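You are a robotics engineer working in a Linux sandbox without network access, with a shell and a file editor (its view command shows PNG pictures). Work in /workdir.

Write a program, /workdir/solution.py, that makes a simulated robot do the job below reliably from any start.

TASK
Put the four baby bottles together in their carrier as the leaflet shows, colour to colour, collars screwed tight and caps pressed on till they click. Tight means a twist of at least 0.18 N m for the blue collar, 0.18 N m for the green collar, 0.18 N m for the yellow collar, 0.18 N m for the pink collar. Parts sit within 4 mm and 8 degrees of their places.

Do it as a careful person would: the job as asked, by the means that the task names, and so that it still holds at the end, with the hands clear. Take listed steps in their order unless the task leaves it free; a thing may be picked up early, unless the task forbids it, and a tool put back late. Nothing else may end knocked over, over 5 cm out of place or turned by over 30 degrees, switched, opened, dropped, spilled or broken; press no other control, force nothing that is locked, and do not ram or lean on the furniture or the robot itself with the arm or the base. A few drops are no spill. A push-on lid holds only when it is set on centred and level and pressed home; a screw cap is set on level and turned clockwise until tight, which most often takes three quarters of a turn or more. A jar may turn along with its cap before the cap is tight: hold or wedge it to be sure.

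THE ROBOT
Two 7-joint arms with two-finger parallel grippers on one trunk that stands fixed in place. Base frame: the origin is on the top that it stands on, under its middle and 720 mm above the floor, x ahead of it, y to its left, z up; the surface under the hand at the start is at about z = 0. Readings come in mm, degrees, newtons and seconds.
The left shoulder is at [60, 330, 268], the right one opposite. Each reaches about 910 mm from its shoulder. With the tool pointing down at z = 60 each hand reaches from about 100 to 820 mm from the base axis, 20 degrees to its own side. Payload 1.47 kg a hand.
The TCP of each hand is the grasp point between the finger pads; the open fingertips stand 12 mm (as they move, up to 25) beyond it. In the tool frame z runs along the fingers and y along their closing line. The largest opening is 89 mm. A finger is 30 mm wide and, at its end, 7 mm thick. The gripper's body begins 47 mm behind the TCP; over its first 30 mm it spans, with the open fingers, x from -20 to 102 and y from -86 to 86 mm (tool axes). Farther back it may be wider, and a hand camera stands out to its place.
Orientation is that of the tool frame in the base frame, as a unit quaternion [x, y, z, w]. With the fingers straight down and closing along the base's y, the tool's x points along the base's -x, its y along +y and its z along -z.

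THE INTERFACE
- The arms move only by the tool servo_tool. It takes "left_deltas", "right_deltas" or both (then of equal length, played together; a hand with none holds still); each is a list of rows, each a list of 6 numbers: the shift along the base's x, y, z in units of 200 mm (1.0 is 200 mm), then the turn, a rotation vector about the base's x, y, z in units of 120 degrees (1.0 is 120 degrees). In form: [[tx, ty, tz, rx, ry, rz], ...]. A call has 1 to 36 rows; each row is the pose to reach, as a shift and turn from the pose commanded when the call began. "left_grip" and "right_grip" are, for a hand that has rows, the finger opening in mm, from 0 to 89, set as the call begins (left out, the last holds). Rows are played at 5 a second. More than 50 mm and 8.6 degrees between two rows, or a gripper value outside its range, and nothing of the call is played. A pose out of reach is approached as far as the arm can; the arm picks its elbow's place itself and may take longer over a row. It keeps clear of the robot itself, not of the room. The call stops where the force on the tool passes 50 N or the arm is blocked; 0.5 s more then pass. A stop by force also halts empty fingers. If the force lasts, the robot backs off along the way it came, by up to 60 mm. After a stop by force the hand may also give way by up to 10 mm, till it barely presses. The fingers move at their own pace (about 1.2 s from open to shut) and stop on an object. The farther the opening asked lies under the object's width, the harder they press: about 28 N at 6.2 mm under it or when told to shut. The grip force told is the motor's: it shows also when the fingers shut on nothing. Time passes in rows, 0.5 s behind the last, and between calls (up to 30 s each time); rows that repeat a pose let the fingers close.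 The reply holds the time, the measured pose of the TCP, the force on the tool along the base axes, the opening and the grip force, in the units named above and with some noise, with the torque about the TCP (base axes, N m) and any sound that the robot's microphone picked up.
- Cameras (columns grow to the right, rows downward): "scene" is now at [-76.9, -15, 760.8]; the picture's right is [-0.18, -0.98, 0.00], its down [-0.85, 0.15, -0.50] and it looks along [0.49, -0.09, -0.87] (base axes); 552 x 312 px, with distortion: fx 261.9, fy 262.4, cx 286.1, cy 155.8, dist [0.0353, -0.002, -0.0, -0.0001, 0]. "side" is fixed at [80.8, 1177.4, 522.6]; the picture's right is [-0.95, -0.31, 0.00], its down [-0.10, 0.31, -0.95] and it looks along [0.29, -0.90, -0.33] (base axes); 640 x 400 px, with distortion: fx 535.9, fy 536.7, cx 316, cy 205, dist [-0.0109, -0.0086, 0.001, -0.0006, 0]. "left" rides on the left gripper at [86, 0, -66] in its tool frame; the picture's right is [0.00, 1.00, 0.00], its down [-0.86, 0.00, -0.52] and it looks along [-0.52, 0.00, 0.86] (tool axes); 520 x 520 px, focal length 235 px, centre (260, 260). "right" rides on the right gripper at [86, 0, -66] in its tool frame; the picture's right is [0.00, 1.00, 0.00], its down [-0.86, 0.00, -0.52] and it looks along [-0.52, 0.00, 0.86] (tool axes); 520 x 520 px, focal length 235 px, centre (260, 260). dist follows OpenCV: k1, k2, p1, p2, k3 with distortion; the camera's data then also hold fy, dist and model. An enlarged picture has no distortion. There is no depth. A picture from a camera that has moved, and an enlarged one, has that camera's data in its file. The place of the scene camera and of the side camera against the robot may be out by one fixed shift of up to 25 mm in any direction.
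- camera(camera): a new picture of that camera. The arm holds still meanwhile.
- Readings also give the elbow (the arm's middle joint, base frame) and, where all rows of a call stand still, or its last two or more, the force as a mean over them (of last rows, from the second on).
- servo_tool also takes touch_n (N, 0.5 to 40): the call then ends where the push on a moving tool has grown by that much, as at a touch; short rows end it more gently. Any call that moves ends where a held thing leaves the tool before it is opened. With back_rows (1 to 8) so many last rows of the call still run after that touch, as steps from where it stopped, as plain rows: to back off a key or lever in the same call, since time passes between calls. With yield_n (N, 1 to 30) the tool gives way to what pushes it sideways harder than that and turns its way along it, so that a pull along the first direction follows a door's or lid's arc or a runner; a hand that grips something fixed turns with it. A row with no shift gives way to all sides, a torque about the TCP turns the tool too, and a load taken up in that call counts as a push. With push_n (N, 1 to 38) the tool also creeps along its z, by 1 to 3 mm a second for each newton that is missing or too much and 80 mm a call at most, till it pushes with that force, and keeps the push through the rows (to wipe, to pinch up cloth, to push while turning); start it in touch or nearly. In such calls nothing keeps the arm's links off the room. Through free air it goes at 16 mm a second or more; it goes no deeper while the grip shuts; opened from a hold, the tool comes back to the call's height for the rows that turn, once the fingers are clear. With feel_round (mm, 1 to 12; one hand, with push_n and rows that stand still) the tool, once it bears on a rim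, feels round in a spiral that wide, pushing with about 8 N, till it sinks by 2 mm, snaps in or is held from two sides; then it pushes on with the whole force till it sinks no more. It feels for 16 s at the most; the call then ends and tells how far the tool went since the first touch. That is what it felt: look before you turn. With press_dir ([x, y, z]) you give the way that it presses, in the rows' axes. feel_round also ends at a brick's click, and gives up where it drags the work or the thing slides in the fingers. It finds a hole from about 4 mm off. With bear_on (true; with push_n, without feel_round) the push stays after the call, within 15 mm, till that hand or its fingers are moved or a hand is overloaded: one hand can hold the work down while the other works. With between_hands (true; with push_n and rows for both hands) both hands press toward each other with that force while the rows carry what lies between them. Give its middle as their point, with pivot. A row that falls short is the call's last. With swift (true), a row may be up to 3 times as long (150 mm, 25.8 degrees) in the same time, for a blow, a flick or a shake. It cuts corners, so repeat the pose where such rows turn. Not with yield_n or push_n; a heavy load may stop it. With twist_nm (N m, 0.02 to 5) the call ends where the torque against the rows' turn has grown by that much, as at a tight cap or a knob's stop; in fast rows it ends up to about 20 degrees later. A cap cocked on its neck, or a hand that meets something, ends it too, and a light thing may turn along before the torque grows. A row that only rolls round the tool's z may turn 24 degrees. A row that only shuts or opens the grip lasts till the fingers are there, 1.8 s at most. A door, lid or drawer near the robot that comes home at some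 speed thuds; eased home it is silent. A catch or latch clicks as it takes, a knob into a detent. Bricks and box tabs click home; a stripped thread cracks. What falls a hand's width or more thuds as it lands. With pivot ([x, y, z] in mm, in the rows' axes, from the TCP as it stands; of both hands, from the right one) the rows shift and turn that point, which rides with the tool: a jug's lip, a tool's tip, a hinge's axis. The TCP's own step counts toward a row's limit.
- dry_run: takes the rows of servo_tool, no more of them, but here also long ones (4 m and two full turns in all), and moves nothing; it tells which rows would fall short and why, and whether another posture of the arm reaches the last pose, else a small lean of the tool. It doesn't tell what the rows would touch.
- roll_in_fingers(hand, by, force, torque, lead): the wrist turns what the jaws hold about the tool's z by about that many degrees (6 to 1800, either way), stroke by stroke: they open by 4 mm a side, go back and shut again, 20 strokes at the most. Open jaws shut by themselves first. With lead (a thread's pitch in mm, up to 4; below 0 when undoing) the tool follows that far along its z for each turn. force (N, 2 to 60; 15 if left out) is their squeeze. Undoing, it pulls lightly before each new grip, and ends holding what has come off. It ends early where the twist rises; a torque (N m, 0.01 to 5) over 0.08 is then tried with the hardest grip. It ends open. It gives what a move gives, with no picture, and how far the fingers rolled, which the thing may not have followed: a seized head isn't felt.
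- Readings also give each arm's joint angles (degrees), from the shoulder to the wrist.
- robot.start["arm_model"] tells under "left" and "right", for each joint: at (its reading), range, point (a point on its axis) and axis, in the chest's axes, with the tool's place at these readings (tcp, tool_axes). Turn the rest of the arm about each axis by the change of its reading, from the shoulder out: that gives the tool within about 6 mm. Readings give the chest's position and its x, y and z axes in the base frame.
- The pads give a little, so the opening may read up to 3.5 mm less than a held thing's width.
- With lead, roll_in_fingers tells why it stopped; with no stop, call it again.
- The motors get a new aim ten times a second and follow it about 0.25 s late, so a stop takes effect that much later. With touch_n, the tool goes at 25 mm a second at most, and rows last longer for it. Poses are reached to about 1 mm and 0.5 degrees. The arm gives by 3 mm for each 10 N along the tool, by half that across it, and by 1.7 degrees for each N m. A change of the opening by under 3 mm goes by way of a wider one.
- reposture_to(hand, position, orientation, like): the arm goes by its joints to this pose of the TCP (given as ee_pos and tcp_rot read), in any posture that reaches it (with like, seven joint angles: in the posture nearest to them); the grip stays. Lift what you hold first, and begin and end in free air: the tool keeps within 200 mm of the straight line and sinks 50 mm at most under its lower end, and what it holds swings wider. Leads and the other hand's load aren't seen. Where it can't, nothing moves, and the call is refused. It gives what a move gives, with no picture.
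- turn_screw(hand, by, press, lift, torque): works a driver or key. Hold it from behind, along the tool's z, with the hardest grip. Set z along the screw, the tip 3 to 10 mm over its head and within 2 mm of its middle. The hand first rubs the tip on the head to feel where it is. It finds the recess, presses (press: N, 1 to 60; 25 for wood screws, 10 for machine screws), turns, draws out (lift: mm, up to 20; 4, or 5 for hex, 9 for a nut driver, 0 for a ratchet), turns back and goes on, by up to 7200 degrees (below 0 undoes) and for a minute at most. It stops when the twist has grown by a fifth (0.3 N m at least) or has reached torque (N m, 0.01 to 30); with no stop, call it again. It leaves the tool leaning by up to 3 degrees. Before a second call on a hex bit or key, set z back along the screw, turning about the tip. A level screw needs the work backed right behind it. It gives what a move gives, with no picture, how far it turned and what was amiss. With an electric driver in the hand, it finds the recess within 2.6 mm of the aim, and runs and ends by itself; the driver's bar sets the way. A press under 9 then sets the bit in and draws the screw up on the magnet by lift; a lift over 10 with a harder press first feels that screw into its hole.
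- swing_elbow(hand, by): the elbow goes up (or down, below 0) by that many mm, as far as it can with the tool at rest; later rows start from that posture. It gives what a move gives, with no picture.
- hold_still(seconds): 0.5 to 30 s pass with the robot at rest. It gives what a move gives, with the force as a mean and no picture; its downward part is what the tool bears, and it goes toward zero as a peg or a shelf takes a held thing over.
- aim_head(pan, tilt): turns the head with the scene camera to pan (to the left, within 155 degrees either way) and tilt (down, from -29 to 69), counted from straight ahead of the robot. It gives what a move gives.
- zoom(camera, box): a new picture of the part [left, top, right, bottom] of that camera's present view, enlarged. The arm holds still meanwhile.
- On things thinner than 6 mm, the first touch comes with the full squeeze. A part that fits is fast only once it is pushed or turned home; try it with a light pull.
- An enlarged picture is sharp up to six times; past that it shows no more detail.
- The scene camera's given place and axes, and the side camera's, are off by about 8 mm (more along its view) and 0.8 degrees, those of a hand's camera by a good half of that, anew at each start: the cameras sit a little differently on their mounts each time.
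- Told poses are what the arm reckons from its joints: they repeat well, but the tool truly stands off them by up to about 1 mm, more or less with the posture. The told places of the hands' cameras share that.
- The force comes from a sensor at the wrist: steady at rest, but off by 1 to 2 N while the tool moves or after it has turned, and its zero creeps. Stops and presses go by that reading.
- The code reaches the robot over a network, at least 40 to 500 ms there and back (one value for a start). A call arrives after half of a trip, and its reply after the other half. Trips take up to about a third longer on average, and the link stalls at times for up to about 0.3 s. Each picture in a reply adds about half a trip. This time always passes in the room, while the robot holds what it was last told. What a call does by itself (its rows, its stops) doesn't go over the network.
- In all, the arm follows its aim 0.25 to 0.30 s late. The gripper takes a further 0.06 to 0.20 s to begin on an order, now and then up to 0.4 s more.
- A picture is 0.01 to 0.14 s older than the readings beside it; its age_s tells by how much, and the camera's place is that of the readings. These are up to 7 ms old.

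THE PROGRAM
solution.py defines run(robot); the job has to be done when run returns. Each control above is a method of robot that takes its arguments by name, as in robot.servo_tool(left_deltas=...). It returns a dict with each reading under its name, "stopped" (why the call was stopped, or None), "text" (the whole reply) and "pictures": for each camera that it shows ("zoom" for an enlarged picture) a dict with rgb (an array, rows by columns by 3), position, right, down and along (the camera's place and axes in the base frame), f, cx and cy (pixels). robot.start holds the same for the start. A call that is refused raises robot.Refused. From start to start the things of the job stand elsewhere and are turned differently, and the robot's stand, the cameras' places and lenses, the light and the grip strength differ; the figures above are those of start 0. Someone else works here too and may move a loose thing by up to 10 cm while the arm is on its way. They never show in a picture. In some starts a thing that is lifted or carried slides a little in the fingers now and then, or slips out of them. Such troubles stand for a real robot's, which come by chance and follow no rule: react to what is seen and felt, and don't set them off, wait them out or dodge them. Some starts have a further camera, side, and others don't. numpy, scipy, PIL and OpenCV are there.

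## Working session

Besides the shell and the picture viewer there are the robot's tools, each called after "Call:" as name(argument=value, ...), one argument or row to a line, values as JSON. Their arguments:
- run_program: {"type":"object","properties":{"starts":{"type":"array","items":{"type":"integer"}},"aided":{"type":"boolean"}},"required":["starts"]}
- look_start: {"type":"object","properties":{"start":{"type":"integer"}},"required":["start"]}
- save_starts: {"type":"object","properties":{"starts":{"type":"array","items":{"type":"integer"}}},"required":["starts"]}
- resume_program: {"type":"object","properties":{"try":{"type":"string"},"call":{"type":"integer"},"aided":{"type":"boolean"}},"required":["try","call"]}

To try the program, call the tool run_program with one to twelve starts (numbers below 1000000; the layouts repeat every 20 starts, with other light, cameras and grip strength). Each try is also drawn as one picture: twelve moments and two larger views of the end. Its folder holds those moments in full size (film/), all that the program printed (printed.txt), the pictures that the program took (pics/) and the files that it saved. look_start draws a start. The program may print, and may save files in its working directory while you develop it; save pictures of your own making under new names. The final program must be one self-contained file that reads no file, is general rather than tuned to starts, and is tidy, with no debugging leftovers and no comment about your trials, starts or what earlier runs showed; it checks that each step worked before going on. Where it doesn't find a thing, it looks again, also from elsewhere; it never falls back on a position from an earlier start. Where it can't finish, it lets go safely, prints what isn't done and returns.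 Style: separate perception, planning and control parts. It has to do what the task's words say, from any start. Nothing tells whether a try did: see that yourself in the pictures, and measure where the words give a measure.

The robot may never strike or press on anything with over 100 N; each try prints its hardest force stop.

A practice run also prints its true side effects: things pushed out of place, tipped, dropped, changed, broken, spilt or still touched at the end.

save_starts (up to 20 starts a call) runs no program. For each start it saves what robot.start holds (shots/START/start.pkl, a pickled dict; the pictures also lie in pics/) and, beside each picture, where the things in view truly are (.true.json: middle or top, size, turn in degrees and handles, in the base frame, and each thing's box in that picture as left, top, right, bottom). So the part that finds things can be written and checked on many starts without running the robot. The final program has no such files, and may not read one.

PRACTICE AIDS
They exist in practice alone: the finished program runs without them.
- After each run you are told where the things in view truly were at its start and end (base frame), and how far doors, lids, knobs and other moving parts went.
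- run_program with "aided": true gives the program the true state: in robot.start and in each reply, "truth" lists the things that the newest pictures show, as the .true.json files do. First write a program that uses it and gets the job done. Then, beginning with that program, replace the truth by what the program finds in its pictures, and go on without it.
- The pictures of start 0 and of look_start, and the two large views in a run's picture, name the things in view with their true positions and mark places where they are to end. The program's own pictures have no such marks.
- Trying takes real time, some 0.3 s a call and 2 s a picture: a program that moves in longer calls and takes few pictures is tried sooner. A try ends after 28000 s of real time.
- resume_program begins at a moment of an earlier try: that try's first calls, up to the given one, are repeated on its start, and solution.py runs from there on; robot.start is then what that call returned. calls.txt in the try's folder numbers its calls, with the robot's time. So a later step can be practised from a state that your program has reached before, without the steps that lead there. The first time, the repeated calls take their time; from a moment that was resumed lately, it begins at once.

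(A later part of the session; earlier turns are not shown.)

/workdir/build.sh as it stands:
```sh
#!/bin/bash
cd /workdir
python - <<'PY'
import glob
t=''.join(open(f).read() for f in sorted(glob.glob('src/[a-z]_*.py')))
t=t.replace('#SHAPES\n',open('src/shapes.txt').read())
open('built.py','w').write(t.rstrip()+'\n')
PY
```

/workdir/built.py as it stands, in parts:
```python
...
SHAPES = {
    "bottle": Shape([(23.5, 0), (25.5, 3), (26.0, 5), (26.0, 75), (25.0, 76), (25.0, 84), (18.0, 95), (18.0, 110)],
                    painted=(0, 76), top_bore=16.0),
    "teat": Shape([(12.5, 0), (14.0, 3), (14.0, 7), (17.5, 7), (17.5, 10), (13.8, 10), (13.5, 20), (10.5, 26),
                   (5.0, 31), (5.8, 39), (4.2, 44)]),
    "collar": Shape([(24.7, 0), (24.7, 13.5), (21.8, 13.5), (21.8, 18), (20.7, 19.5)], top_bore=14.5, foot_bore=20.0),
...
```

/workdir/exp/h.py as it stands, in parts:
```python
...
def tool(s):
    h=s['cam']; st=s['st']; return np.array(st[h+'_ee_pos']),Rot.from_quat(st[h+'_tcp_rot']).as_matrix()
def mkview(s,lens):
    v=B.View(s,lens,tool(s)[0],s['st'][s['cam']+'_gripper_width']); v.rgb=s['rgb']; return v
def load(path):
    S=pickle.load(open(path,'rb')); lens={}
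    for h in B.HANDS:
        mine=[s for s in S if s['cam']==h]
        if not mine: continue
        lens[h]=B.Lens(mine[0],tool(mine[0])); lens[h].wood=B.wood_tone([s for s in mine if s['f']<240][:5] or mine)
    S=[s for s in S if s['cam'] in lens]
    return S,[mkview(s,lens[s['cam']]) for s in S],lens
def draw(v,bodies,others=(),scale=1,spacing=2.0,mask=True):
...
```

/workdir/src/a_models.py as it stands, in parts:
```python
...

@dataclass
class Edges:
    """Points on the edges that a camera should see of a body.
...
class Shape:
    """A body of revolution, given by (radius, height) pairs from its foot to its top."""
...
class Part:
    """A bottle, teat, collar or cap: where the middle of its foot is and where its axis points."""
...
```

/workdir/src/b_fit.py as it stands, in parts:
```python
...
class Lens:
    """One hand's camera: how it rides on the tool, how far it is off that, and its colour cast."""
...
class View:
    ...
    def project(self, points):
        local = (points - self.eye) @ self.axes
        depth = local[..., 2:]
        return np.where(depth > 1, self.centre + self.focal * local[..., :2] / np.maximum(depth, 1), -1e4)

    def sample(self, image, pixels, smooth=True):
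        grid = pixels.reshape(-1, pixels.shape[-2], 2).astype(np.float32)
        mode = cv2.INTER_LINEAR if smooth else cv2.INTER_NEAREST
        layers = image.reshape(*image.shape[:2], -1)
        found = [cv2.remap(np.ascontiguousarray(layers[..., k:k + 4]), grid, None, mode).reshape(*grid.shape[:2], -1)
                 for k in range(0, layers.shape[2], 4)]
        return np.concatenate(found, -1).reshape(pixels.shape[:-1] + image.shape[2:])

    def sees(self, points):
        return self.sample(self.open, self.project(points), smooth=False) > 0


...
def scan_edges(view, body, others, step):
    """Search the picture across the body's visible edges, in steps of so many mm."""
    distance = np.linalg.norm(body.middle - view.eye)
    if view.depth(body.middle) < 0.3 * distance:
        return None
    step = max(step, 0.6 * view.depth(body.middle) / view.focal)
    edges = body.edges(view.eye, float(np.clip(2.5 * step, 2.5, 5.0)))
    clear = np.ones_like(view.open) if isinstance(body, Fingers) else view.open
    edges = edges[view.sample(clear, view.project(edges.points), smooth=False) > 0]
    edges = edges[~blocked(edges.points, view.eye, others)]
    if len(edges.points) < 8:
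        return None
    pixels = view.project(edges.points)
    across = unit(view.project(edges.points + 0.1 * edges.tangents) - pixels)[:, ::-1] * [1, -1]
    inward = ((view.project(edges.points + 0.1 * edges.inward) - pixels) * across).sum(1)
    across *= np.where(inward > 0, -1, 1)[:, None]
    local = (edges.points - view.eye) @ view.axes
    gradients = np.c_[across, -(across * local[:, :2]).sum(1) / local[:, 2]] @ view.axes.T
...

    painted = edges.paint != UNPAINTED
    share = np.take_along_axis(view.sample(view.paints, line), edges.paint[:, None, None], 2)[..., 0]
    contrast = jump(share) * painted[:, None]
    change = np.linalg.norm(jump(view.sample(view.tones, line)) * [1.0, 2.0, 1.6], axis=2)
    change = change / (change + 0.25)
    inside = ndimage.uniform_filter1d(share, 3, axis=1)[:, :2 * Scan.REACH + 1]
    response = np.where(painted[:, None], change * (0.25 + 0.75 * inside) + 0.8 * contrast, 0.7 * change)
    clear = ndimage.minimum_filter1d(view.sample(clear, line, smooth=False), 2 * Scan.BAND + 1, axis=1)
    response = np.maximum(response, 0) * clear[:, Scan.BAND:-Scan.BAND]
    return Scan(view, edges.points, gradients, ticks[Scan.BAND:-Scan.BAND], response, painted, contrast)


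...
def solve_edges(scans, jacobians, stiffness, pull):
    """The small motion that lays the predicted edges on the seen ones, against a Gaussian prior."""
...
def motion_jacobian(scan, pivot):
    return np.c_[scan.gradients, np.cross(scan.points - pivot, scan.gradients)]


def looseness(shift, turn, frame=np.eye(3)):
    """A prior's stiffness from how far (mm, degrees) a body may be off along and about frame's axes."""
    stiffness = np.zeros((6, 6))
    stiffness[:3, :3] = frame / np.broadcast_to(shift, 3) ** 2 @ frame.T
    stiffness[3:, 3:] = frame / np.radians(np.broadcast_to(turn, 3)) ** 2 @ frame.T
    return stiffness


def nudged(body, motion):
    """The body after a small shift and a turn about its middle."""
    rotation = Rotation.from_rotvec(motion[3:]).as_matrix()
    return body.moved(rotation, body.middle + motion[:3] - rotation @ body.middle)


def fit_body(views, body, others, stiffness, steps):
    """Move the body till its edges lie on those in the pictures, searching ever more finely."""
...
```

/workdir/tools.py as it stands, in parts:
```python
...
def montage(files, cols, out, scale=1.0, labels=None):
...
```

```bash
cd /workdir && cat exp/h.py exp/kin.py exp/lib.py exp/e4.py exp/fing.py exp/wellfit.py exp/shape0.py tools.py
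```

```text
import sys, pickle, numpy as np, cv2, time
sys.path.insert(0,'/workdir')
import built as B, tools
from scipy.spatial.transform import Rotation as Rot
np.set_printoptions(precision=2,suppress=True,linewidth=200)
def tool(s):
    h=s['cam']; st=s['st']; return np.array(st[h+'_ee_pos']),Rot.from_quat(st[h+'_tcp_rot']).as_matrix()
def mkview(s,lens):
    v=B.View(s,lens,tool(s)[0],s['st'][s['cam']+'_gripper_width']); v.rgb=s['rgb']; return v
def load(path):
    S=pickle.load(open(path,'rb')); lens={}
    for h in B.HANDS:
        mine=[s for s in S if s['cam']==h]
        if not mine: continue
        lens[h]=B.Lens(mine[0],tool(mine[0])); lens[h].wood=B.wood_tone([s for s in mine if s['f']<240][:5] or mine)
    S=[s for s in S if s['cam'] in lens]
    return S,[mkview(s,lens[s['cam']]) for s in S],lens
def draw(v,bodies,others=(),scale=1,spacing=2.0,mask=True):
    im=cv2.resize(v.rgb,None,fx=scale,fy=scale,interpolation=cv2.INTER_CUBIC).copy()
    if mask:
        c,_=cv2.findContours(cv2.resize(1-v.open,None,fx=scale,fy=scale,interpolation=cv2.INTER_NEAREST),cv2.RETR_LIST,cv2.CHAIN_APPROX_NONE); cv2.drawContours(im,c,-1,(90,0,160),1)
    for b in bodies:
        e=b.edges(v.eye,spacing); e=e[~B.blocked(e.points,v.eye,[o for o in others if o is not b])]
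        for p,k in zip((v.project(e.points)+.5)*scale-.5,e.paint):
            if abs(p).max()<5000: cv2.circle(im,(int(p[0]*16),int(p[1]*16)),14,(255,0,0) if k>=0 else (0,255,255),-1,cv2.LINE_AA,4)
    return im
import numpy as np
from scipy.spatial.transform import Rotation as Rot
class Chain:
    def __init__(self, model, chest):
        self.at=np.radians(model['at']); self.lo,self.hi=np.radians(model['range']).T
        self.point=np.array(model['point'])+chest; a=np.array(model['axis']); self.axis=a/np.linalg.norm(a,axis=1)[:,None]
        self.tcp=np.array(model['tcp'])+chest; self.R0=Rot.from_matrix(np.array(model['tool_axes']).T).as_matrix()
        self.K=np.array([np.cross(np.eye(3),x) for x in self.axis]); self.K2=self.K@self.K
    def fk(self,q):
        q=np.atleast_2d(q); n=len(q); R=np.broadcast_to(np.eye(3),(n,3,3)); t=np.zeros((n,3)); P=[];A=[]
        for j in range(7):
            p=R@self.point[j]+t; P.append(p); A.append(R@self.axis[j])
            d=(q[:,j]-self.at[j])[:,None,None]
            R=R@(np.eye(3)+np.sin(d)*self.K[j]+(1-np.cos(d))*self.K2[j]); t=p-R@self.point[j]
        return R@self.tcp+t,R@self.R0,np.stack(P,1),np.stack(A,1)
    def ik(self,p,R,q,iters=60,margin=.1):
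        q=np.array(np.atleast_2d(q),float)
        for it in range(iters):
            x,T,P,A=self.fk(q)
            e=np.c_[(p-x)/300,Rot.from_matrix(R@T.transpose(0,2,1)).as_rotvec()]
            J=np.concatenate([np.cross(A,x[:,None]-P)/300,A],2).transpose(0,2,1)
            for _ in range(2):
                dq=(J.transpose(0,2,1)@np.linalg.solve(J@J.transpose(0,2,1)+1e-3*np.eye(6),e[...,None]))[...,0]
                stuck=((q<=self.lo+margin)&(dq<0))|((q>=self.hi-margin)&(dq>0)); J=J*~stuck[:,None]
            dq*=np.minimum(1,.4/(abs(dq).max(1)+1e-9))[:,None]
            q=np.clip(q+dq,self.lo+margin,self.hi-margin)
        return q,np.linalg.norm(e,axis=1)*300
import numpy as np, time, pickle
from scipy.spatial.transform import Rotation as Rot
np.set_printoptions(precision=2,suppress=True,linewidth=200)
def down(yaw=0): return Rot.from_euler('z',yaw,degrees=True)*Rot.from_quat([0,1,0,0])
def RY(a): return Rot.from_euler('y',a,degrees=True)
def RX(a): return Rot.from_euler('x',a,degrees=True)
def RZ(a): return Rot.from_euler('z',a,degrees=True)
class Ex:
    def __init__(s,robot):
        s.r=robot; s.st=dict(robot.start); s.cmd={}; s.shots=[]
        for h in ('left','right'): s.sync(h)
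    def sync(s,h): s.cmd[h]=(np.array(s.st[h+'_ee_pos'],float),Rot.from_quat(s.st[h+'_tcp_rot']))
    def pos(s,h): return np.array(s.st[h+'_ee_pos'],float)
    def show(s,h,tag,r):
        extra=[l for l in r['text'].split('\n') if not l.startswith(('left_','right_','chest','head','clock','left joints','right joints'))]
        print(f"[{s.st.get('clock')}] {tag} {h}",s.st[h+'_ee_pos'],'F',s.st[h+'_contact_force'],'M',s.st[h+'_moment'],'w',s.st[h+'_gripper_width'],s.st[h+'_gripper_force'],'q7',s.st[h+'_joint angles'][6],r.get('stopped'),extra)
    def call(s,name,h='left',**kw):
        r=getattr(s.r,name)(**kw); s.st.update(r); s.show(h,name,r); return r
    def move(s,h,p=None,R=None,grip=None,step=35,rstep=7,hold=0,tag='move',**kw):
        p0,R0=s.cmd[h]
        p=p0 if p is None else np.array(p,float); R=R0 if R is None else R
        d=p-p0; rv=(R*R0.inv()).as_rotvec(degrees=True)
        n=int(max(1,np.ceil(max(np.linalg.norm(d)/step,np.linalg.norm(rv)/rstep))))
        rows=[list(d*(i+1)/n/200)+list(rv*(i+1)/n/120) for i in range(n)]
        rows+=[rows[-1]]*hold
        if grip is not None: kw[h+'_grip']=grip
        r=s.r.servo_tool(**{h+'_deltas':rows},**kw); s.st.update(r)
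        if r.get('stopped') or 'push_n' in kw: s.sync(h)
        else: s.cmd[h]=(p,R)
        s.show(h,tag,r); return r
    def rel(s,h,d,**kw): return s.move(h,s.cmd[h][0]+np.array(d,float),**kw)
    def grip(s,h,w): return s.move(h,grip=w,tag='grip')
    def keep(s,cam,r,tag):
        p=dict(r['pictures'].get('zoom') or r['pictures'][cam]); p['cam']=cam; p['tag']=tag
        p['st']={k:v for k,v in s.st.items() if k not in('pictures','text','arm_model')}
        s.shots.append(p); return p
    def shot(s,cam,tag=''):
        r=s.r.camera(camera=cam); s.st.update({k:v for k,v in r.items() if k!='text'}); return s.keep(cam,r,tag)
    def zoom(s,cam,box,tag=''):
        r=s.r.zoom(camera=cam,box=[float(b) for b in box]); s.st.update({k:v for k,v in r.items() if k!='text'}); return s.keep(cam,r,tag)
    def zoom_at(s,cam,P,half,tag=''):
        p=s.pos(cam); R=Rot.from_quat(s.st[cam+'_tcp_rot'])
        q=R.inv().apply(np.array(P)-p)-np.array([86.4,0,-66.5])
        x,y,z=q[1],q@[-.8557,0,-.5175],q@[-.5175,0,.8557]
        u,v=260+235.3*x/z,260+235.3*y/z; hh=max(235.3*half/z,30)
        u=np.clip(u,hh,520-hh); v=np.clip(v,hh,520-hh)
        return s.zoom(cam,[u-hh,v-hh,u+hh,v+hh],tag)
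    def truth(s,name,near=None):
        c=[t for t in s.st['truth'] if name in t['name']]
        if near is not None: c.sort(key=lambda t:np.linalg.norm(np.array(t['centre'])[:2]-near[:2]))
        return c[0]
    def tell(s,*names):
        for t in s.st['truth']:
            if any(n in t['name'] for n in names) and (t['centre'][2]>40 or 'carrier' in t['name']): print('      ',t['name'],t['centre'],'yaw',t['yaw'],'tilt',t['tilt'],t['foot_top_z'])
    def save(s): pickle.dump(s.shots,open('shots.pkl','wb'))
def both(e,goal):
    rows={}; n=1
    for h,(p,yaw,tilt) in goal.items():
        p0,y0,t0=e.par[h]
        n=max(n,np.linalg.norm(np.array(p)-p0)/45,(abs(yaw-y0)+abs(tilt-t0))/8)
    n=int(np.ceil(n))
    for h,(p,yaw,tilt) in goal.items():
        p0,y0,t0=e.par[h]; R0=e.cmd[h][1]; r=[]
        for i in range(1,n+1):
            a=i/n; R=RZ(y0+(yaw-y0)*a)*RY(-(t0+(tilt-t0)*a))*down()
            r.append(list((np.array(p)-p0)*a/200)+list((R*R0.inv()).as_rotvec(degrees=True)/120))
        rows[h+'_deltas']=r; e.par[h]=(np.array(p,float),yaw,tilt); e.cmd[h]=(np.array(p,float),R)
    r=e.r.servo_tool(**rows); e.st.update(r)
    for h in goal: print(r['clock'],h,n,r[h+'_ee_pos'],r[h+'_joint angles'],r['stopped'])
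def run(robot):
    e=Ex(robot); t0=time.time(); print('wall',time.strftime('%H:%M:%S'))
    e.par={h:(e.cmd[h][0],0,0) for h in e.cmd}
    T={(t['name'],tuple(t['centre'])):t for t in e.st['truth']}
    c=np.array(e.truth('carrier')['centre'])
    for h in ('left','right'): e.keep(h,e.st,'start')
    for k,(p,yaw,tilt) in enumerate([((330,230,330),0,-8),((400,400,330),80,-5),((400,280,330),190,8),((380,190,300),270,0)]):
        both(e,{'left':(p,yaw,tilt),'right':((p[0],-p[1],p[2]),-yaw,tilt)})
        for h in ('left','right'):
            e.shot(h,'survey%d'%k)
            if k!=1: e.zoom_at(h,c,170,'carrier%d'%k)
    e.save()
    print('wall',time.strftime('%H:%M:%S'))
    if TEST:
        both(e,{'left':((350,330,300),180,0),'right':((300,-480,330),-180,0)})
        for tgt in [(164,382,36),(153,249,36),(60,183,36),(-14,175,116),(374,-305,125),(200,380,36)]:
            p0=e.cmd['left'][0]; d=np.array(tgt)-p0
            rows=[list(np.r_[d[:2]*a,-150*a]/200)+[0,0,0] for a in np.linspace(.1,1,10)]+[list(np.r_[d[:2],-150+(d[2]+150)*a]/200)+[0,0,0] for a in np.linspace(.2,1,5)]
            r=robot.dry_run(left_deltas=rows); print(tgt,{k:v for k,v in r.items() if k!='pictures'})
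        for p,yaw,like in [((250,330,250),180,None),((400,100,250),90,None),((170,380,180),200,[20,-10,0,165,170,-25,0]),((400,300,250),90,[0,0,0,110,0,70,-90])]:
            try:
                kw={'like':like} if like else {}
                t=e.st['clock']; r=robot.reposture_to(hand='left',position=list(p),orientation=list(down(yaw).as_quat()),**kw); q=e.st['left_joint angles']; e.st.update(r); print(p,yaw,'dt',r['clock']-t,q,'\n',r['text'])
            except robot.Refused as x: print('refused',p,x)
    print('wall',time.strftime('%H:%M:%S'))
TEST=True
from h import *
R=[]
for path in ['runs/011_start8/shots.pkl','runs/011_start9/shots.pkl','runs/011_start14/shots.pkl','runs/003_start0/shots.pkl']:
    S,V,lens=load(path)
    if '003' in path: V=V[:9]
    c=B.find_carrier([v for v in V if v.focal<240]); c=B.calibrate(V,c,[])
    for h,l in lens.items():
        out=[]
        for v in V:
            if v.lens is not l or v.focal>240: continue
            s=B.scan_edges(v,B.Fingers(v.tool,v.opening),[],.45); g=s.gradients@v.tool[1]
            m=B.solve_edges([s],[g],np.eye(3)/25,np.zeros(3)); f,w=B.match_edges(s,g@m,2)
            out.append(np.r_[m,np.median(abs(f-g@m))])
        if out: print(path[5:16],h,np.mean(out,0),np.std(out,0)); R.append(np.mean(out,0))
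print(np.mean(R,0),np.std(R,0))
# all start pictures, uncalibrated
R=[]
for i in range(20):
    st=pickle.load(open(f'shots/{i}/start.pkl','rb'))
    for h in B.HANDS:
        s=dict(st['pictures'][h],cam=h,st=st); l=B.Lens(s,tool(s)); l.place=np.array([86.4,0,-66.4]); v=mkview(s,l)
        g=v.tones[...,0]; best=None
        for x in np.arange(-12,13,2.):
          for y in np.arange(-12,13,2.):
            for z in np.arange(-12,13,2.):
                d=v.tool[1]@[x,y,z]
                if best is None: e=B.Fingers(v.tool,v.opening).edges(v.eye,8); L=(e.points-v.tool[0])@v.tool[1]; o=-np.sign(L[:,1])[:,None]*v.tool[1][:,1]*1.2; best=(-9,0)
                sc=np.minimum(v.sample(g,v.project(e.points+d+o))-v.sample(g,v.project(e.points+d-o)),.6).mean()
                if sc>best[0]: best=(sc,np.array([x,y,z]))
        m=best[1]
        for _ in range(2):
            s=B.scan_edges(v,B.Fingers((v.tool[0]+v.tool[1]@m,v.tool[1]),v.opening),[],.45); m=m+B.solve_edges([s],[s.gradients@v.tool[1]],np.eye(3)/25,np.zeros(3))
        R.append(m)
print(np.mean(R,0),np.std(R,0))
from cal import *
from scipy.linalg import block_diag
D=[]
for path in ['runs/011_start8/shots.pkl','runs/011_start9/shots.pkl','runs/011_start14/shots.pkl','runs/003_start0/shots.pkl']:
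    S,V,lens=load(path)
    if '003' in path: V=V[:9]
    c=B.find_carrier([v for v in V if v.focal<240]); c=B.calibrate(V,c,[]); D.append([V,lens,c])
# params: r_out, z_top, r_in, r_band, z_b0, z_b1, label z, y0, y1, half
th=np.array([31,22,28.4,31,8.3,19.1,8.1,34.1,44.8,21.8,26.4,20])
def setup(th):
    B.WELL=B.Shape([(th[0],0),(th[0],th[4]-.01),(th[3],th[4]),(th[3],th[5]),(th[0],th[5]+.01),(th[0],th[1])],painted=(th[4]-.001,th[5]+.001),top_bore=th[2])
    B.WELL=B.Shape([(th[3],0),(th[3],th[4]),(th[3],th[5]),(th[0],th[1])],painted=(th[4],th[5]),top_bore=th[2])
    B.Carrier.BORE=(th[10],th[11])
    B.Carrier.LABEL=np.array([[-th[9],th[7],th[6]],[th[9],th[7],th[6]],[th[9],th[8],th[6]],[-th[9],th[8],th[6]]])
for it in range(10):
    setup(th); scans=[];J=[]; n=12+18*len(D)
    for d,(V,lens,c) in enumerate(D):
        for v in V:
            if v.focal<240 and d<3: continue
            s=B.scan_edges(v,c,[],.6 if it<4 else .35)
            if not s: continue
            j=np.zeros((len(s.points),n)); o=12+18*d
            j[:,o:o+6]=B.motion_jacobian(s,c.middle); k=o+6+6*[id(l) for l in lens.values()].index(id(v.lens))
            j[:,k:k+6]=-B.motion_jacobian(s,v.eye)@np.kron(np.eye(2),v.axes)
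            L=c._from_nearest_well(s.points); g=s.gradients@c.frame; r=np.hypot(L[:,0],L[:,1]); gr=(g[:,:2]*L[:,:2]).sum(1)/r; z=L[:,2]
            is_=lambda a,b: abs(a-b)<.004
            lab=is_(z+8,th[6]); top=is_(z,th[1])
            j[:,0]=gr*(top&is_(r,th[0])); j[:,1]=g[:,2]*top; j[:,2]=gr*(top&is_(r,th[2])); bore=is_(r,th[10])&~lab; j[:,10]=gr*bore; j[:,11]=g[:,2]*bore; j[:,3]=gr*(~lab&~top&~bore)
            j[:,4]=g[:,2]*is_(z,th[4]); j[:,5]=g[:,2]*is_(z,th[5]); j[:,6]=g[:,2]*lab; j[:,7]=g[:,1]*(lab&is_(L[:,1],th[7])); j[:,8]=g[:,1]*(lab&is_(L[:,1],th[8])); j[:,9]=g[:,0]*np.sign(L[:,0])*(lab&is_(abs(L[:,0]),th[9]))
            scans.append(s);J.append(j)
    K=block_diag(np.diag([.3,1e4 if len(sys.argv)<2 else .3,.3,.3,.3,.3,.3 if len(sys.argv)<2 else 1e4,.3,.3,.3,.3,.3]),*[block_diag(B.ON_TABLE,B.looseness(4,.5),B.looseness(4,.5))]*len(D))
    m=B.solve_edges(scans,J,K,-np.r_[np.zeros(12),*[np.r_[np.zeros(6),*[l.error for l in d[1].values()]] for d in D]])
    th=th+m[:12]
    for d,x in enumerate(D):
        o=12+18*d; x[2]=B.nudged(x[2],m[o:o+6])
        for l,e in zip(x[1].values(),m[o+6:o+18].reshape(2,6)): l.error=l.error+e
        for v in x[0]: v.remount()
    print(th)
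for V,lens,c in D: print(c.origin,[np.r_[l.error[:3],np.degrees(l.error[3:])] for l in lens.values()],B.weigh([v for v in V if v.focal>240],c,[],.4))
V,_,c=D[3]; ims=[draw(V[6],[c],scale=2,spacing=2),draw([v for v in D[0][0] if v.focal>240][3],[D[0][2]],scale=4,spacing=2)[700:1740,0:1040]]
tools.montage(ims,2,'view/a.png',scale=.9)
from h import *
S3,S4,S8=[pickle.load(open(f'runs/{r}_start0/shots.pkl','rb')) for r in ('003','004','008')]
P=pickle.load(open('shots/0/start.pkl','rb'))['pictures']
lens={'left':B.Lens(B.wood_tone([P['left']]),np.r_[.8,.4,5.2,np.radians([.02,.2,.03])]),'right':B.Lens(B.wood_tone([P['right']]))}
def guess(s,name,kind,col):
    v=mkview(s,lens[s['cam']]); c=[t for t in s['st']['truth'] if name in t['name']]
    t=min(c,key=lambda t:np.linalg.norm(v.project(np.array(t['centre']))-260))
    p=B.Part(kind,col,np.array(t['centre'])-B.UP*B.SHAPES[kind].height/2)
    return v,p
T=('teat','teat','amber'); G=('green baby','bottle','green'); C=('green collar','collar','green'); K=('green bottle cap','cap','green')
CASES=[(S3[9],T),(S3[12],T),(S4[0],T),(S4[5],T),(S3[13],G),(S3[15],G),(S4[3],G),(S4[6],('pink collar','collar','pink')),(S4[8],C),(S4[10],C),(S8[2],K),(S8[4],K)]
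if __name__=='__main__':
    ims=[]
    for s,a in CASES:
        v,p=guess(s,*a); t=time.time()
        q=B.fit_body([v],p,[],B.looseness(8,4),(1.5,.8,.4,.25,.2)); print(s['tag'],p.origin,q.origin,q.axis*57.3,round(time.time()-t,2))
        ims.append(draw(v,[q],spacing=1.5))
    tools.montage(ims,4,'view/a.png',scale=.96)
import numpy as np, cv2, json, pickle, glob
from PIL import Image
def montage(files, cols, out, scale=1.0, labels=None):
    ims=[np.array(Image.open(f).convert('RGB')) if isinstance(f,str) else f for f in files]
    ims=[cv2.resize(i,None,fx=scale,fy=scale,interpolation=cv2.INTER_CUBIC if scale>1 else cv2.INTER_AREA) if scale!=1 else i.copy() for i in ims]
    h=max(i.shape[0] for i in ims); w=max(i.shape[1] for i in ims)
    rows=(len(ims)+cols-1)//cols
    M=np.zeros((rows*h,cols*w,3),np.uint8)
    for k,i in enumerate(ims):
        i=np.ascontiguousarray(i)
        if labels is not None: cv2.putText(i,str(labels[k]),(3,14),cv2.FONT_HERSHEY_SIMPLEX,0.5,(255,255,0),1)
        r,c=divmod(k,cols); M[r*h:r*h+i.shape[0],c*w:c*w+i.shape[1]]=i
    Image.fromarray(M).save(out)
def proj(p,X):
    X=np.asarray(X,float)-np.asarray(p['position']); x=X@np.asarray(p['right']); y=X@np.asarray(p['down']); z=X@np.asarray(p['along'])
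    z=np.where(z<1,np.nan,z); x=x/z; y=y/z
    if p.get('dist') is not None:
        k=p['dist']; r2=x*x+y*y; g=1+k[0]*r2+k[1]*r2*r2; x=x*g; y=y*g
    return np.stack([p['cx']+p['f']*x-.5,p['cy']+p.get('fy',p['f'])*y-.5],-1)
def ray(p,u,v):
    x=(u+.5-p['cx'])/p['f']; y=(v+.5-p['cy'])/p.get('fy',p['f'])
    if p.get('dist') is not None:
        k=p['dist']; x0,y0=x,y
        for _ in range(8): r2=x*x+y*y; g=1+k[0]*r2+k[1]*r2*r2; x=x0/g; y=y0/g
    d=np.asarray(p['right'])*x+np.asarray(p['down'])*y+np.asarray(p['along']); return np.asarray(p['position']),d/np.linalg.norm(d)
def ortho(p,z=0,xs=(800,-200),ys=(850,-900),res=3,grid=100):
    x,y=np.meshgrid(np.arange(xs[0],xs[1],-res),np.arange(ys[0],ys[1],-res),indexing='ij')
    uv=np.nan_to_num(proj(p,np.stack([x,y,x*0+z],-1)),nan=-9).astype(np.float32)
    im=cv2.remap(p['rgb'],uv[...,0],uv[...,1],cv2.INTER_LINEAR)
    if grid:
        m=((x%grid)<res)|((y%grid)<res); im[m]=(im[m]*0.6+np.array([0,255,255])*.4).astype(np.uint8)
        m=(abs(x)<res)|(abs(y)<res); im[m]=(255,0,0)
    return im
```

View /workdir/start0/pics/000_scene.png

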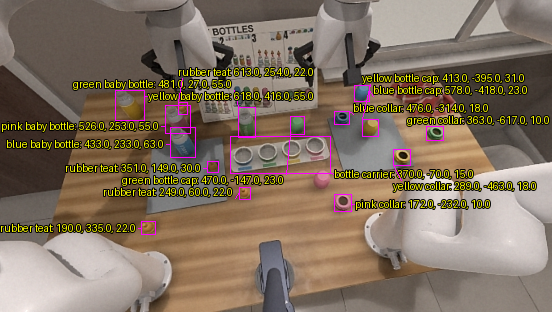

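```bash
cd /workdir && cat > exp/v1.py <<'E'
from h import *
S,V,lens=load('runs/011_start9/shots.pkl')
print([(s['cam'],s['tag'],s['rgb'].shape,round(s['f'])) for s in S])
tools.montage([s['rgb'] for s in S if s['f']<240],5,'view/a.png',scale=.75,labels=[s['cam']+s['tag'] for s in S if s['f']<240])
L=pickle.load(open('layouts.pkl','rb')); print(type(L)); 
print(L[9] if not isinstance(L,dict) else L[9])
E
cd exp && cd .. && python exp/v1.py | cut -c1-3000; ls runs; ls runs/*/shots.pkl
```

```text
[('left', 'start', (520, 520, 3), 235), ('right', 'start', (520, 520, 3), 235), ('left', 'survey0', (520, 520, 3), 235), ('left', 'carrier0', (520, 520, 3), 612), ('right', 'survey0', (520, 520, 3), 235), ('right', 'carrier0', (520, 520, 3), 612), ('left', 'survey1', (520, 520, 3), 235), ('right', 'survey1', (520, 520, 3), 235), ('left', 'survey2', (520, 520, 3), 235), ('left', 'carrier2', (520, 520, 3), 616), ('right', 'survey2', (520, 520, 3), 235), ('right', 'carrier2', (520, 520, 3), 623), ('left', 'survey3', (520, 520, 3), 235), ('left', 'carrier3', (520, 520, 3), 665), ('right', 'survey3', (520, 520, 3), 235), ('right', 'carrier3', (520, 520, 3), 691)]
<class 'dict'>
[{'name': 'bottle carrier', 'centre': [353.0, 16.0, 15.0], 'size': [330.0, 90.0, 30.0], 'yaw': -88.0, 'tilt': 0, 'foot_top_z': [0.0, 30.0], 'box': [323, 207, 382, 277]}, {'name': 'blue baby bottle', 'centre': [567.0, 325.0, 25.0], 'size': [51.0, 51.0, 110.0], 'yaw': -97.0, 'tilt': 90, 'foot_top_z': [-9.0, 60.0], 'box': [160, 271, 233, 310]}, {'name': 'rubber teat', 'centre': [370.0, 350.0, 30.0], 'size': [35.0, 35.0, 44.0], 'yaw': 90.0, 'tilt': 0, 'foot_top_z': [8.0, 52.0], 'box': [313, 294, 325, 322]}, {'name': 'green baby bottle', 'centre': [536.0, 228.0, 56.0], 'size': [51.0, 51.0, 110.0], 'yaw': 50.0, 'tilt':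 45, 'foot_top_z': [-9.0, 120.0], 'box': [206, 219, 266, 282]}, {'name': 'rubber teat', 'centre': [233.0, 163.0, 22.0], 'size': [35.0, 35.0, 44.0], 'yaw': -66.0, 'tilt': 0, 'foot_top_z': [0.0, 44.0], 'box': [402, 256, 422, 282]}, {'name': 'yellow baby bottle', 'centre': [559.0, 543.0, 55.0], 'size': [51.0, 51.0, 110.0], 'yaw': 148.0, 'tilt': 0, 'foot_top_z': [0.0, 110.0], 'box': [100, 300, 151, 399]}, {'name': 'rubber teat', 'centre': [153.0, 249.0, 22.0], 'size': [35.0, 35.0, 44.0], 'yaw': 60.0, 'tilt': 0, 'foot_top_z': [0.0, 44.0], 'box': [449, 282, 472, 311]}, {'name': 'pink baby bottle', 'centre': [370.0, 433.0, 63.0], 'size': [51.0, 51.0, 110.0], 'yaw': -90.0, 'tilt': 0, 'foot_top_z': [8.0, 118.0], 'box': [280, 270, 320, 361]}, {'name': 'rubber teat', 'centre': [474.0, 40.0, 22.0], 'size': [35.0, 35.0, 44.0], 'yaw': -7.0, 'tilt': 0, 'foot_top_z': [0.0, 44.0], 'box': [288, 222, 304, 244]}, {'name': 'blue collar', 'centre': [160.0, -154.0, 10.0], 'size': [50.0, 50.0, 19.0], 'yaw': -3.0, 'tilt': 0, 'foot_top_z': [0.0, 19.0], 'box': [438, 212, 461, 226]}, {'name': 'blue bottle cap', 'centre': [305.0, -486.0, 23.0], 'size': [50.0, 50.0, 46.0], 'yaw': -150.0, 'tilt': 0, 'foot_top_z': [0.0, 46.0], 'box': [387, 164, 405, 182]}, {'name': 'green collar', 'centre': [370.0, -373.0, 18.0], 'size': [50.0, 50.0, 19.0], 'yaw': 90.0, 'tilt': 0, 'foot_top_z': [8.0, 27.0], 'box': [360, 178, 379, 190]}, {'name': 'green bottle cap', 'centre': [581.0, -332.0, 23.0], 'size': [50.0, 50.0, 46.0], 'yaw': -29.0, 'tilt': 0, 'foot_top_z': [0.0, 46.0], 'box': [282, 172, 300, 192]}, {'name': 'yellow collar', 'centre': [287.0, -373.0, 18.0], 'size': [50.0, 50.0, 19.0], 'yaw': 90.0, 'tilt': 0, 'foot_top_z': [8.0, 27.0], 'box': [390, 181, 409, 192]}, {'name': 'yellow bottle cap', 'centre': [395.0, -233.0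, 31.0], 'size': [50.0, 50.0, 46.0], 'yaw': -86.0, 'tilt': 0, 'foot_top_z': [8.0, 54.0], 'box': [343, 182, 364, 205]}, {'name': 'pink collar', 'centre': [582.0, -236.0, 10.0], 'size': [50.0, 50.0, 19.0], 'yaw': -96.0, 'tilt': 0, 'foot_top_z': [0.0, 19.0], 'box': [275, 191, 291, 202]}]
002_start0
003_start0
004_start0
005_start0
006_start0
007_start0
008_start0
009_start0
010_start0
011_start14
011_start8
011_start9
runs/003_start0/shots.pkl
runs/004_start0/shots.pkl
runs/005_start0/shots.pkl
runs/006_start0/shots.pkl
runs/007_start0/shots.pkl
runs/008_start0/shots.pkl
runs/009_start0/shots.pkl
runs/010_start0/shots.pkl
runs/011_start14/shots.pkl
runs/011_start8/shots.pkl
runs/011_start9/shots.pkl
```

View /workdir/view/a.png

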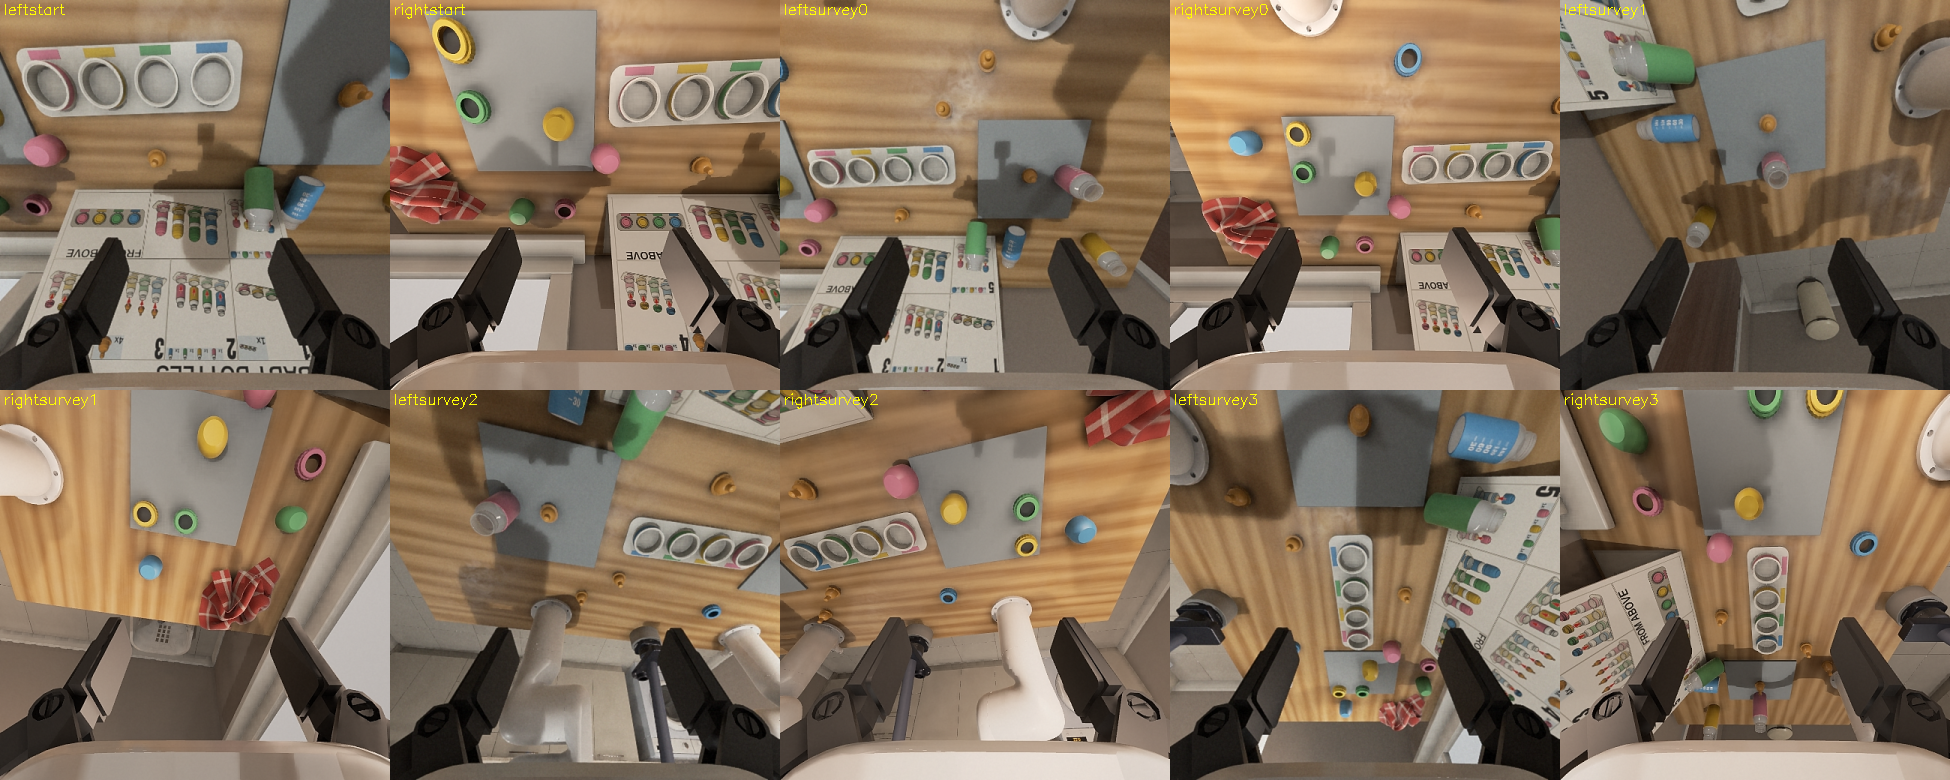

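```bash
cd /workdir && python - <<'E'
import re
t=open('src/a_models.py').read()
i=t.index('@dataclass\nclass Fingers'); open('exp/fingers_class.txt','w').write(t[i:]); t=t[:i].rstrip()+'\n\n'
open('src/a_models.py','w').write(t)
t=open('src/b_fit.py').read()
t=t.replace('''    clear = np.ones_like(view.open) if isinstance(body, Fingers) else view.open
    edges = edges[view.sample(clear, view.project(edges.points), smooth=False) > 0]
''','''    edges = edges[view.sees(edges.points)]
''').replace("view.sample(clear, line, smooth=False)","view.sample(view.open, line, smooth=False)")
open('src/b_fit.py','w').write(t)
E
./build.sh; cat > exp/v2.py <<'E'
from h import *
for r in range(2,11):
    try: S=pickle.load(open(f'runs/{r:03d}_start0/shots.pkl','rb'))
    except Exception as x: continue
    print(r,[(i,s['cam'][0],s['tag'],round(s['f'])) for i,s in enumerate(S)])
st=pickle.load(open('shots/0/start.pkl','rb')); print(st['arm_model']['left']['range'],st['arm_model']['right']['range'])
print(st['arm_model']['left'])
E
python exp/v2.py; ls exp; cat exp/e3.py | head -80
```

```text
3 [(0, 'l', 'cal0', 235), (1, 'l', 'cal45', 235), (2, 'l', 'cal90', 235), (3, 'l', 'cal135', 235), (4, 'l', 'cal180', 235), (5, 'l', 'calt', 235), (6, 'l', 'well', 1264), (7, 'l', 'well', 1045), (8, 'l', 'well', 319), (9, 'l', 'teat', 998), (10, 'l', 'teat', 844), (11, 'r', 'side', 235), (12, 'r', 'teat side', 1936), (13, 'l', 'bottle', 599), (14, 'l', 'bottle', 524), (15, 'r', 'bottle side', 611), (16, 'r', 'bottle side', 1198)]
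4 [(0, 'l', 'teat low', 1361), (1, 'l', 'bottle low', 787), (2, 'l', 'over well', 235), (3, 'l', 'neck', 1135), (4, 'l', 'teat over neck', 660), (5, 'l', 'teat on neck', 993), (6, 'r', 'collar low', 1364), (7, 'r', 'cap low', 921), (8, 'r', 'collar', 1140), (9, 'r', 'collar in hand', 235), (10, 'r', 'collar over', 708)]
5 [(0, 'r', 'collar on', 597), (1, 'r', 'collar on', 582)]
6 [(0, 'r', 'collar on', 519)]
7 [(0, 'r', 'collar on', 626), (1, 'r', 'collar on', 504)]
8 [(0, 'r', 'collar on', 648), (1, 'r', 'collar on', 638), (2, 'r', 'cap', 976), (3, 'r', 'cap', 713), (4, 'r', 'cap on', 839), (5, 'r', 'cap on', 762), (6, 's', 'gripper', 966), (7, 's', 'side', 536), (8, 's', 'gripper', 966), (9, 's', 'side', 536)]
9 []
10 []
[[-175.0, 175.0], [-116.0, 118.0], [-175.0, 175.0], [-3.0, 181.0], [-175.0, 175.0], [-95.0, 178.0], [-175.0, 175.0]] [[-175.0, 175.0], [-116.0, 118.0], [-175.0, 175.0], [-3.0, 181.0], [-175.0, 175.0], [-95.0, 178.0], [-175.0, 175.0]]
{'at': [43.2, -16.57, -6.27, 113.52, -1.78, 82.96, -142.68], 'range': [[-175.0, 175.0], [-116.0, 118.0], [-175.0, 175.0], [-3.0, 181.0], [-175.0, 175.0], [-95.0, 178.0], [-175.0, 175.0]], 'point': [[60.0, 330.0, 0.0], [60.0, 330.0, 0.0], [-0.9, 387.2, 280.9], [39.5, 357.1, 295.7], [318.5, 146.8, 330.6], [318.5, 146.8, 330.6], [378.8, 100.6, 233.6]], 'axis': [[0.0, 0.0, -1.0], [0.6845, 0.729, 0.0], [0.2079, -0.1953, -0.9585], [0.6042, 0.7963, -0.0311], [-0.7883, 0.6029, 0.1226], [0.6075, 0.7943, -0.0004], [0.0002, 0.0003, 1.0]], 'slides': [False, False, False, False, False, False, False], 'tcp': [378.8, 100.6, 83.8], 'tool_axes': [[-1.0, 0.0015, 0.0002], [0.0015, 1.0, -0.0003], [-0.0002, -0.0003, -1.0]]}
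ba.py
cal.py
col.py
dbg.py
e1.py
e2.py
e3.py
e4.py
fing.py
fingers_class.txt
h.py
kin.py
lib.py
modes.py
shape0.py
v1.py
v2.py
wellfit.py
def run(robot):
    e=Ex(robot)
    try: body(e)
    finally: e.save()
def rel(e):
    b=e.truth('green baby'); c=e.truth('green collar'); print('        bottle',b['centre'],b['yaw'],b['tilt'],'collar',c['centre'],c['yaw'],'turned',(72-(c['yaw']-b['yaw'])-90)%360+450, e.truth('carrier')['centre'],e.truth('carrier')['yaw'])
def body(e):
    h='right'; W=np.array([374,-28.7,0]); z=144
    e.move(h,R=down(-150),rstep=20); e.move(h,R=down(15),rstep=20); e.sync(h); e.move(h,W+[0,0,z],down(15)); e.grip(h,0)
    e.move(h,push_n=15,hold=3)
    for k in range(18):
        r=e.move(h,R=RZ(-15)*e.cmd[h][1],push_n=15 if k<8 else 38,hold=2,rstep=5); rel(e)
    e.grip(h,62); e.call('hold_still',h,seconds=1); rel(e)
```

```bash
cd /workdir && cat > exp/prof.py <<'E'
from h import *
from scipy.linalg import block_diag
SS={r:pickle.load(open(f'runs/{r:03d}_start0/shots.pkl','rb')) for r in (3,4,5,8)}
st=pickle.load(open('shots/0/start.pkl','rb')); lens={}
for h in B.HANDS:
    s=dict(st['pictures'][h],cam=h,st=st); lens[h]=B.Lens(s,tool(s))
lens['left'].error=np.r_[.8,.4,5.2,np.radians([.02,.2,.03])]
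def guess(s,name,kind,col):
    v=mkview(s,lens[s['cam']]); c=[t for t in s['st']['truth'] if name in t['name']]
    t=min(c,key=lambda t:np.linalg.norm(v.project(np.array(t['centre']))-260))
    return v,B.Part(kind,col,np.array(t['centre'])-B.UP*B.SHAPES[kind].height/2)
T=('teat','teat','amber'); G=('green baby','bottle','green'); C=('green collar','collar','green'); K=('green bottle cap','cap','green')
CASES={'teat':[(3,9,T),(3,10,T),(3,12,T),(4,0,T)],'bottle':[(3,13,G),(3,14,G),(3,15,G),(3,16,G),(4,1,G),(4,3,G)],'collar':[(4,6,('pink collar','collar','pink')),(4,8,C),(4,10,C),(4,9,C)],'cap':[(8,2,K),(8,3,K),(4,7,K)]}
def fitall(kind):
    out=[]
    for r,i,a in CASES[kind]:
        v,p=guess(SS[r][i],*a); out.append([v,B.fit_body([v],p,[],B.looseness(8,2),(2,1.5,.8,.4,.25,.2))])
    return out
def refine(kind,D,free,args,iters=6,sig=1.0):
    """free: list of (list of (vertex,coord)) tied groups"""
    prof=B.SHAPES[kind].profile.copy(); th=np.zeros(len(free))
    for it in range(iters):
        P=prof.copy()
        for t,g in zip(th,free):
            for j,c in g: P[j,c]+=t
        kw=dict(args(P)); sh=B.SHAPES[kind]=B.Shape([tuple(x) for x in P[1:-1]],top_bore=P[-1,0],foot_bore=P[0,0],**kw); P=sh.profile
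        n=len(free)+6*len(D); scans=[];J=[]
        for d,(v,p) in enumerate(D):
            s=B.scan_edges(v,p,[],.35 if it<3 else .22); j=np.zeros((len(s.points),n)); j[:,len(free)+6*d:][:,:6]=B.motion_jacobian(s,p.middle)
            L=(s.points-p.origin)@p.frame; g=s.gradients@p.frame; r=np.hypot(L[:,0],L[:,1]); G=np.c_[(g[:,:2]*L[:,:2]).sum(1)/r,g[:,2]]
            off=np.c_[r,L[:,2]][:,None]-P[:-1]; al=np.clip((off*sh.steps).sum(-1)/(sh.steps**2).sum(-1),0,1); k=np.linalg.norm(off-al[...,None]*sh.steps,axis=-1).argmin(1); a=al[np.arange(len(k)),k]
            for m,grp in enumerate(free):
                for jv,c in grp: j[:,m]+=G[:,c]*((k==jv)*(1-a)+(k==jv-1)*a)
            scans.append(s);J.append(j)
        Kk=block_diag(np.eye(len(free))/sig**2*4,*[B.looseness(8,.15)]*len(D))
        pull=np.r_[-th,*[np.r_[0,0,0,np.cross(p.axis,B.UP)] for v,p in D]]
        m=B.solve_edges(scans,J,Kk,pull); th+=m[:len(free)]
        for d,x in enumerate(D): x[1]=B.nudged(x[1],m[len(free)+6*d:][:6])
    print(kind,np.round(P,1).tolist())
if __name__=='__main__':
    ims=[]
    for kind in sys.argv[1:]:
        for v,p in fitall(kind): ims+=[draw(v,[p],spacing=1.5)]
    tools.montage(ims,4,'view/a.png',scale=.96)
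E
python exp/prof.py teat collar cap
```

```text
(no output)
```

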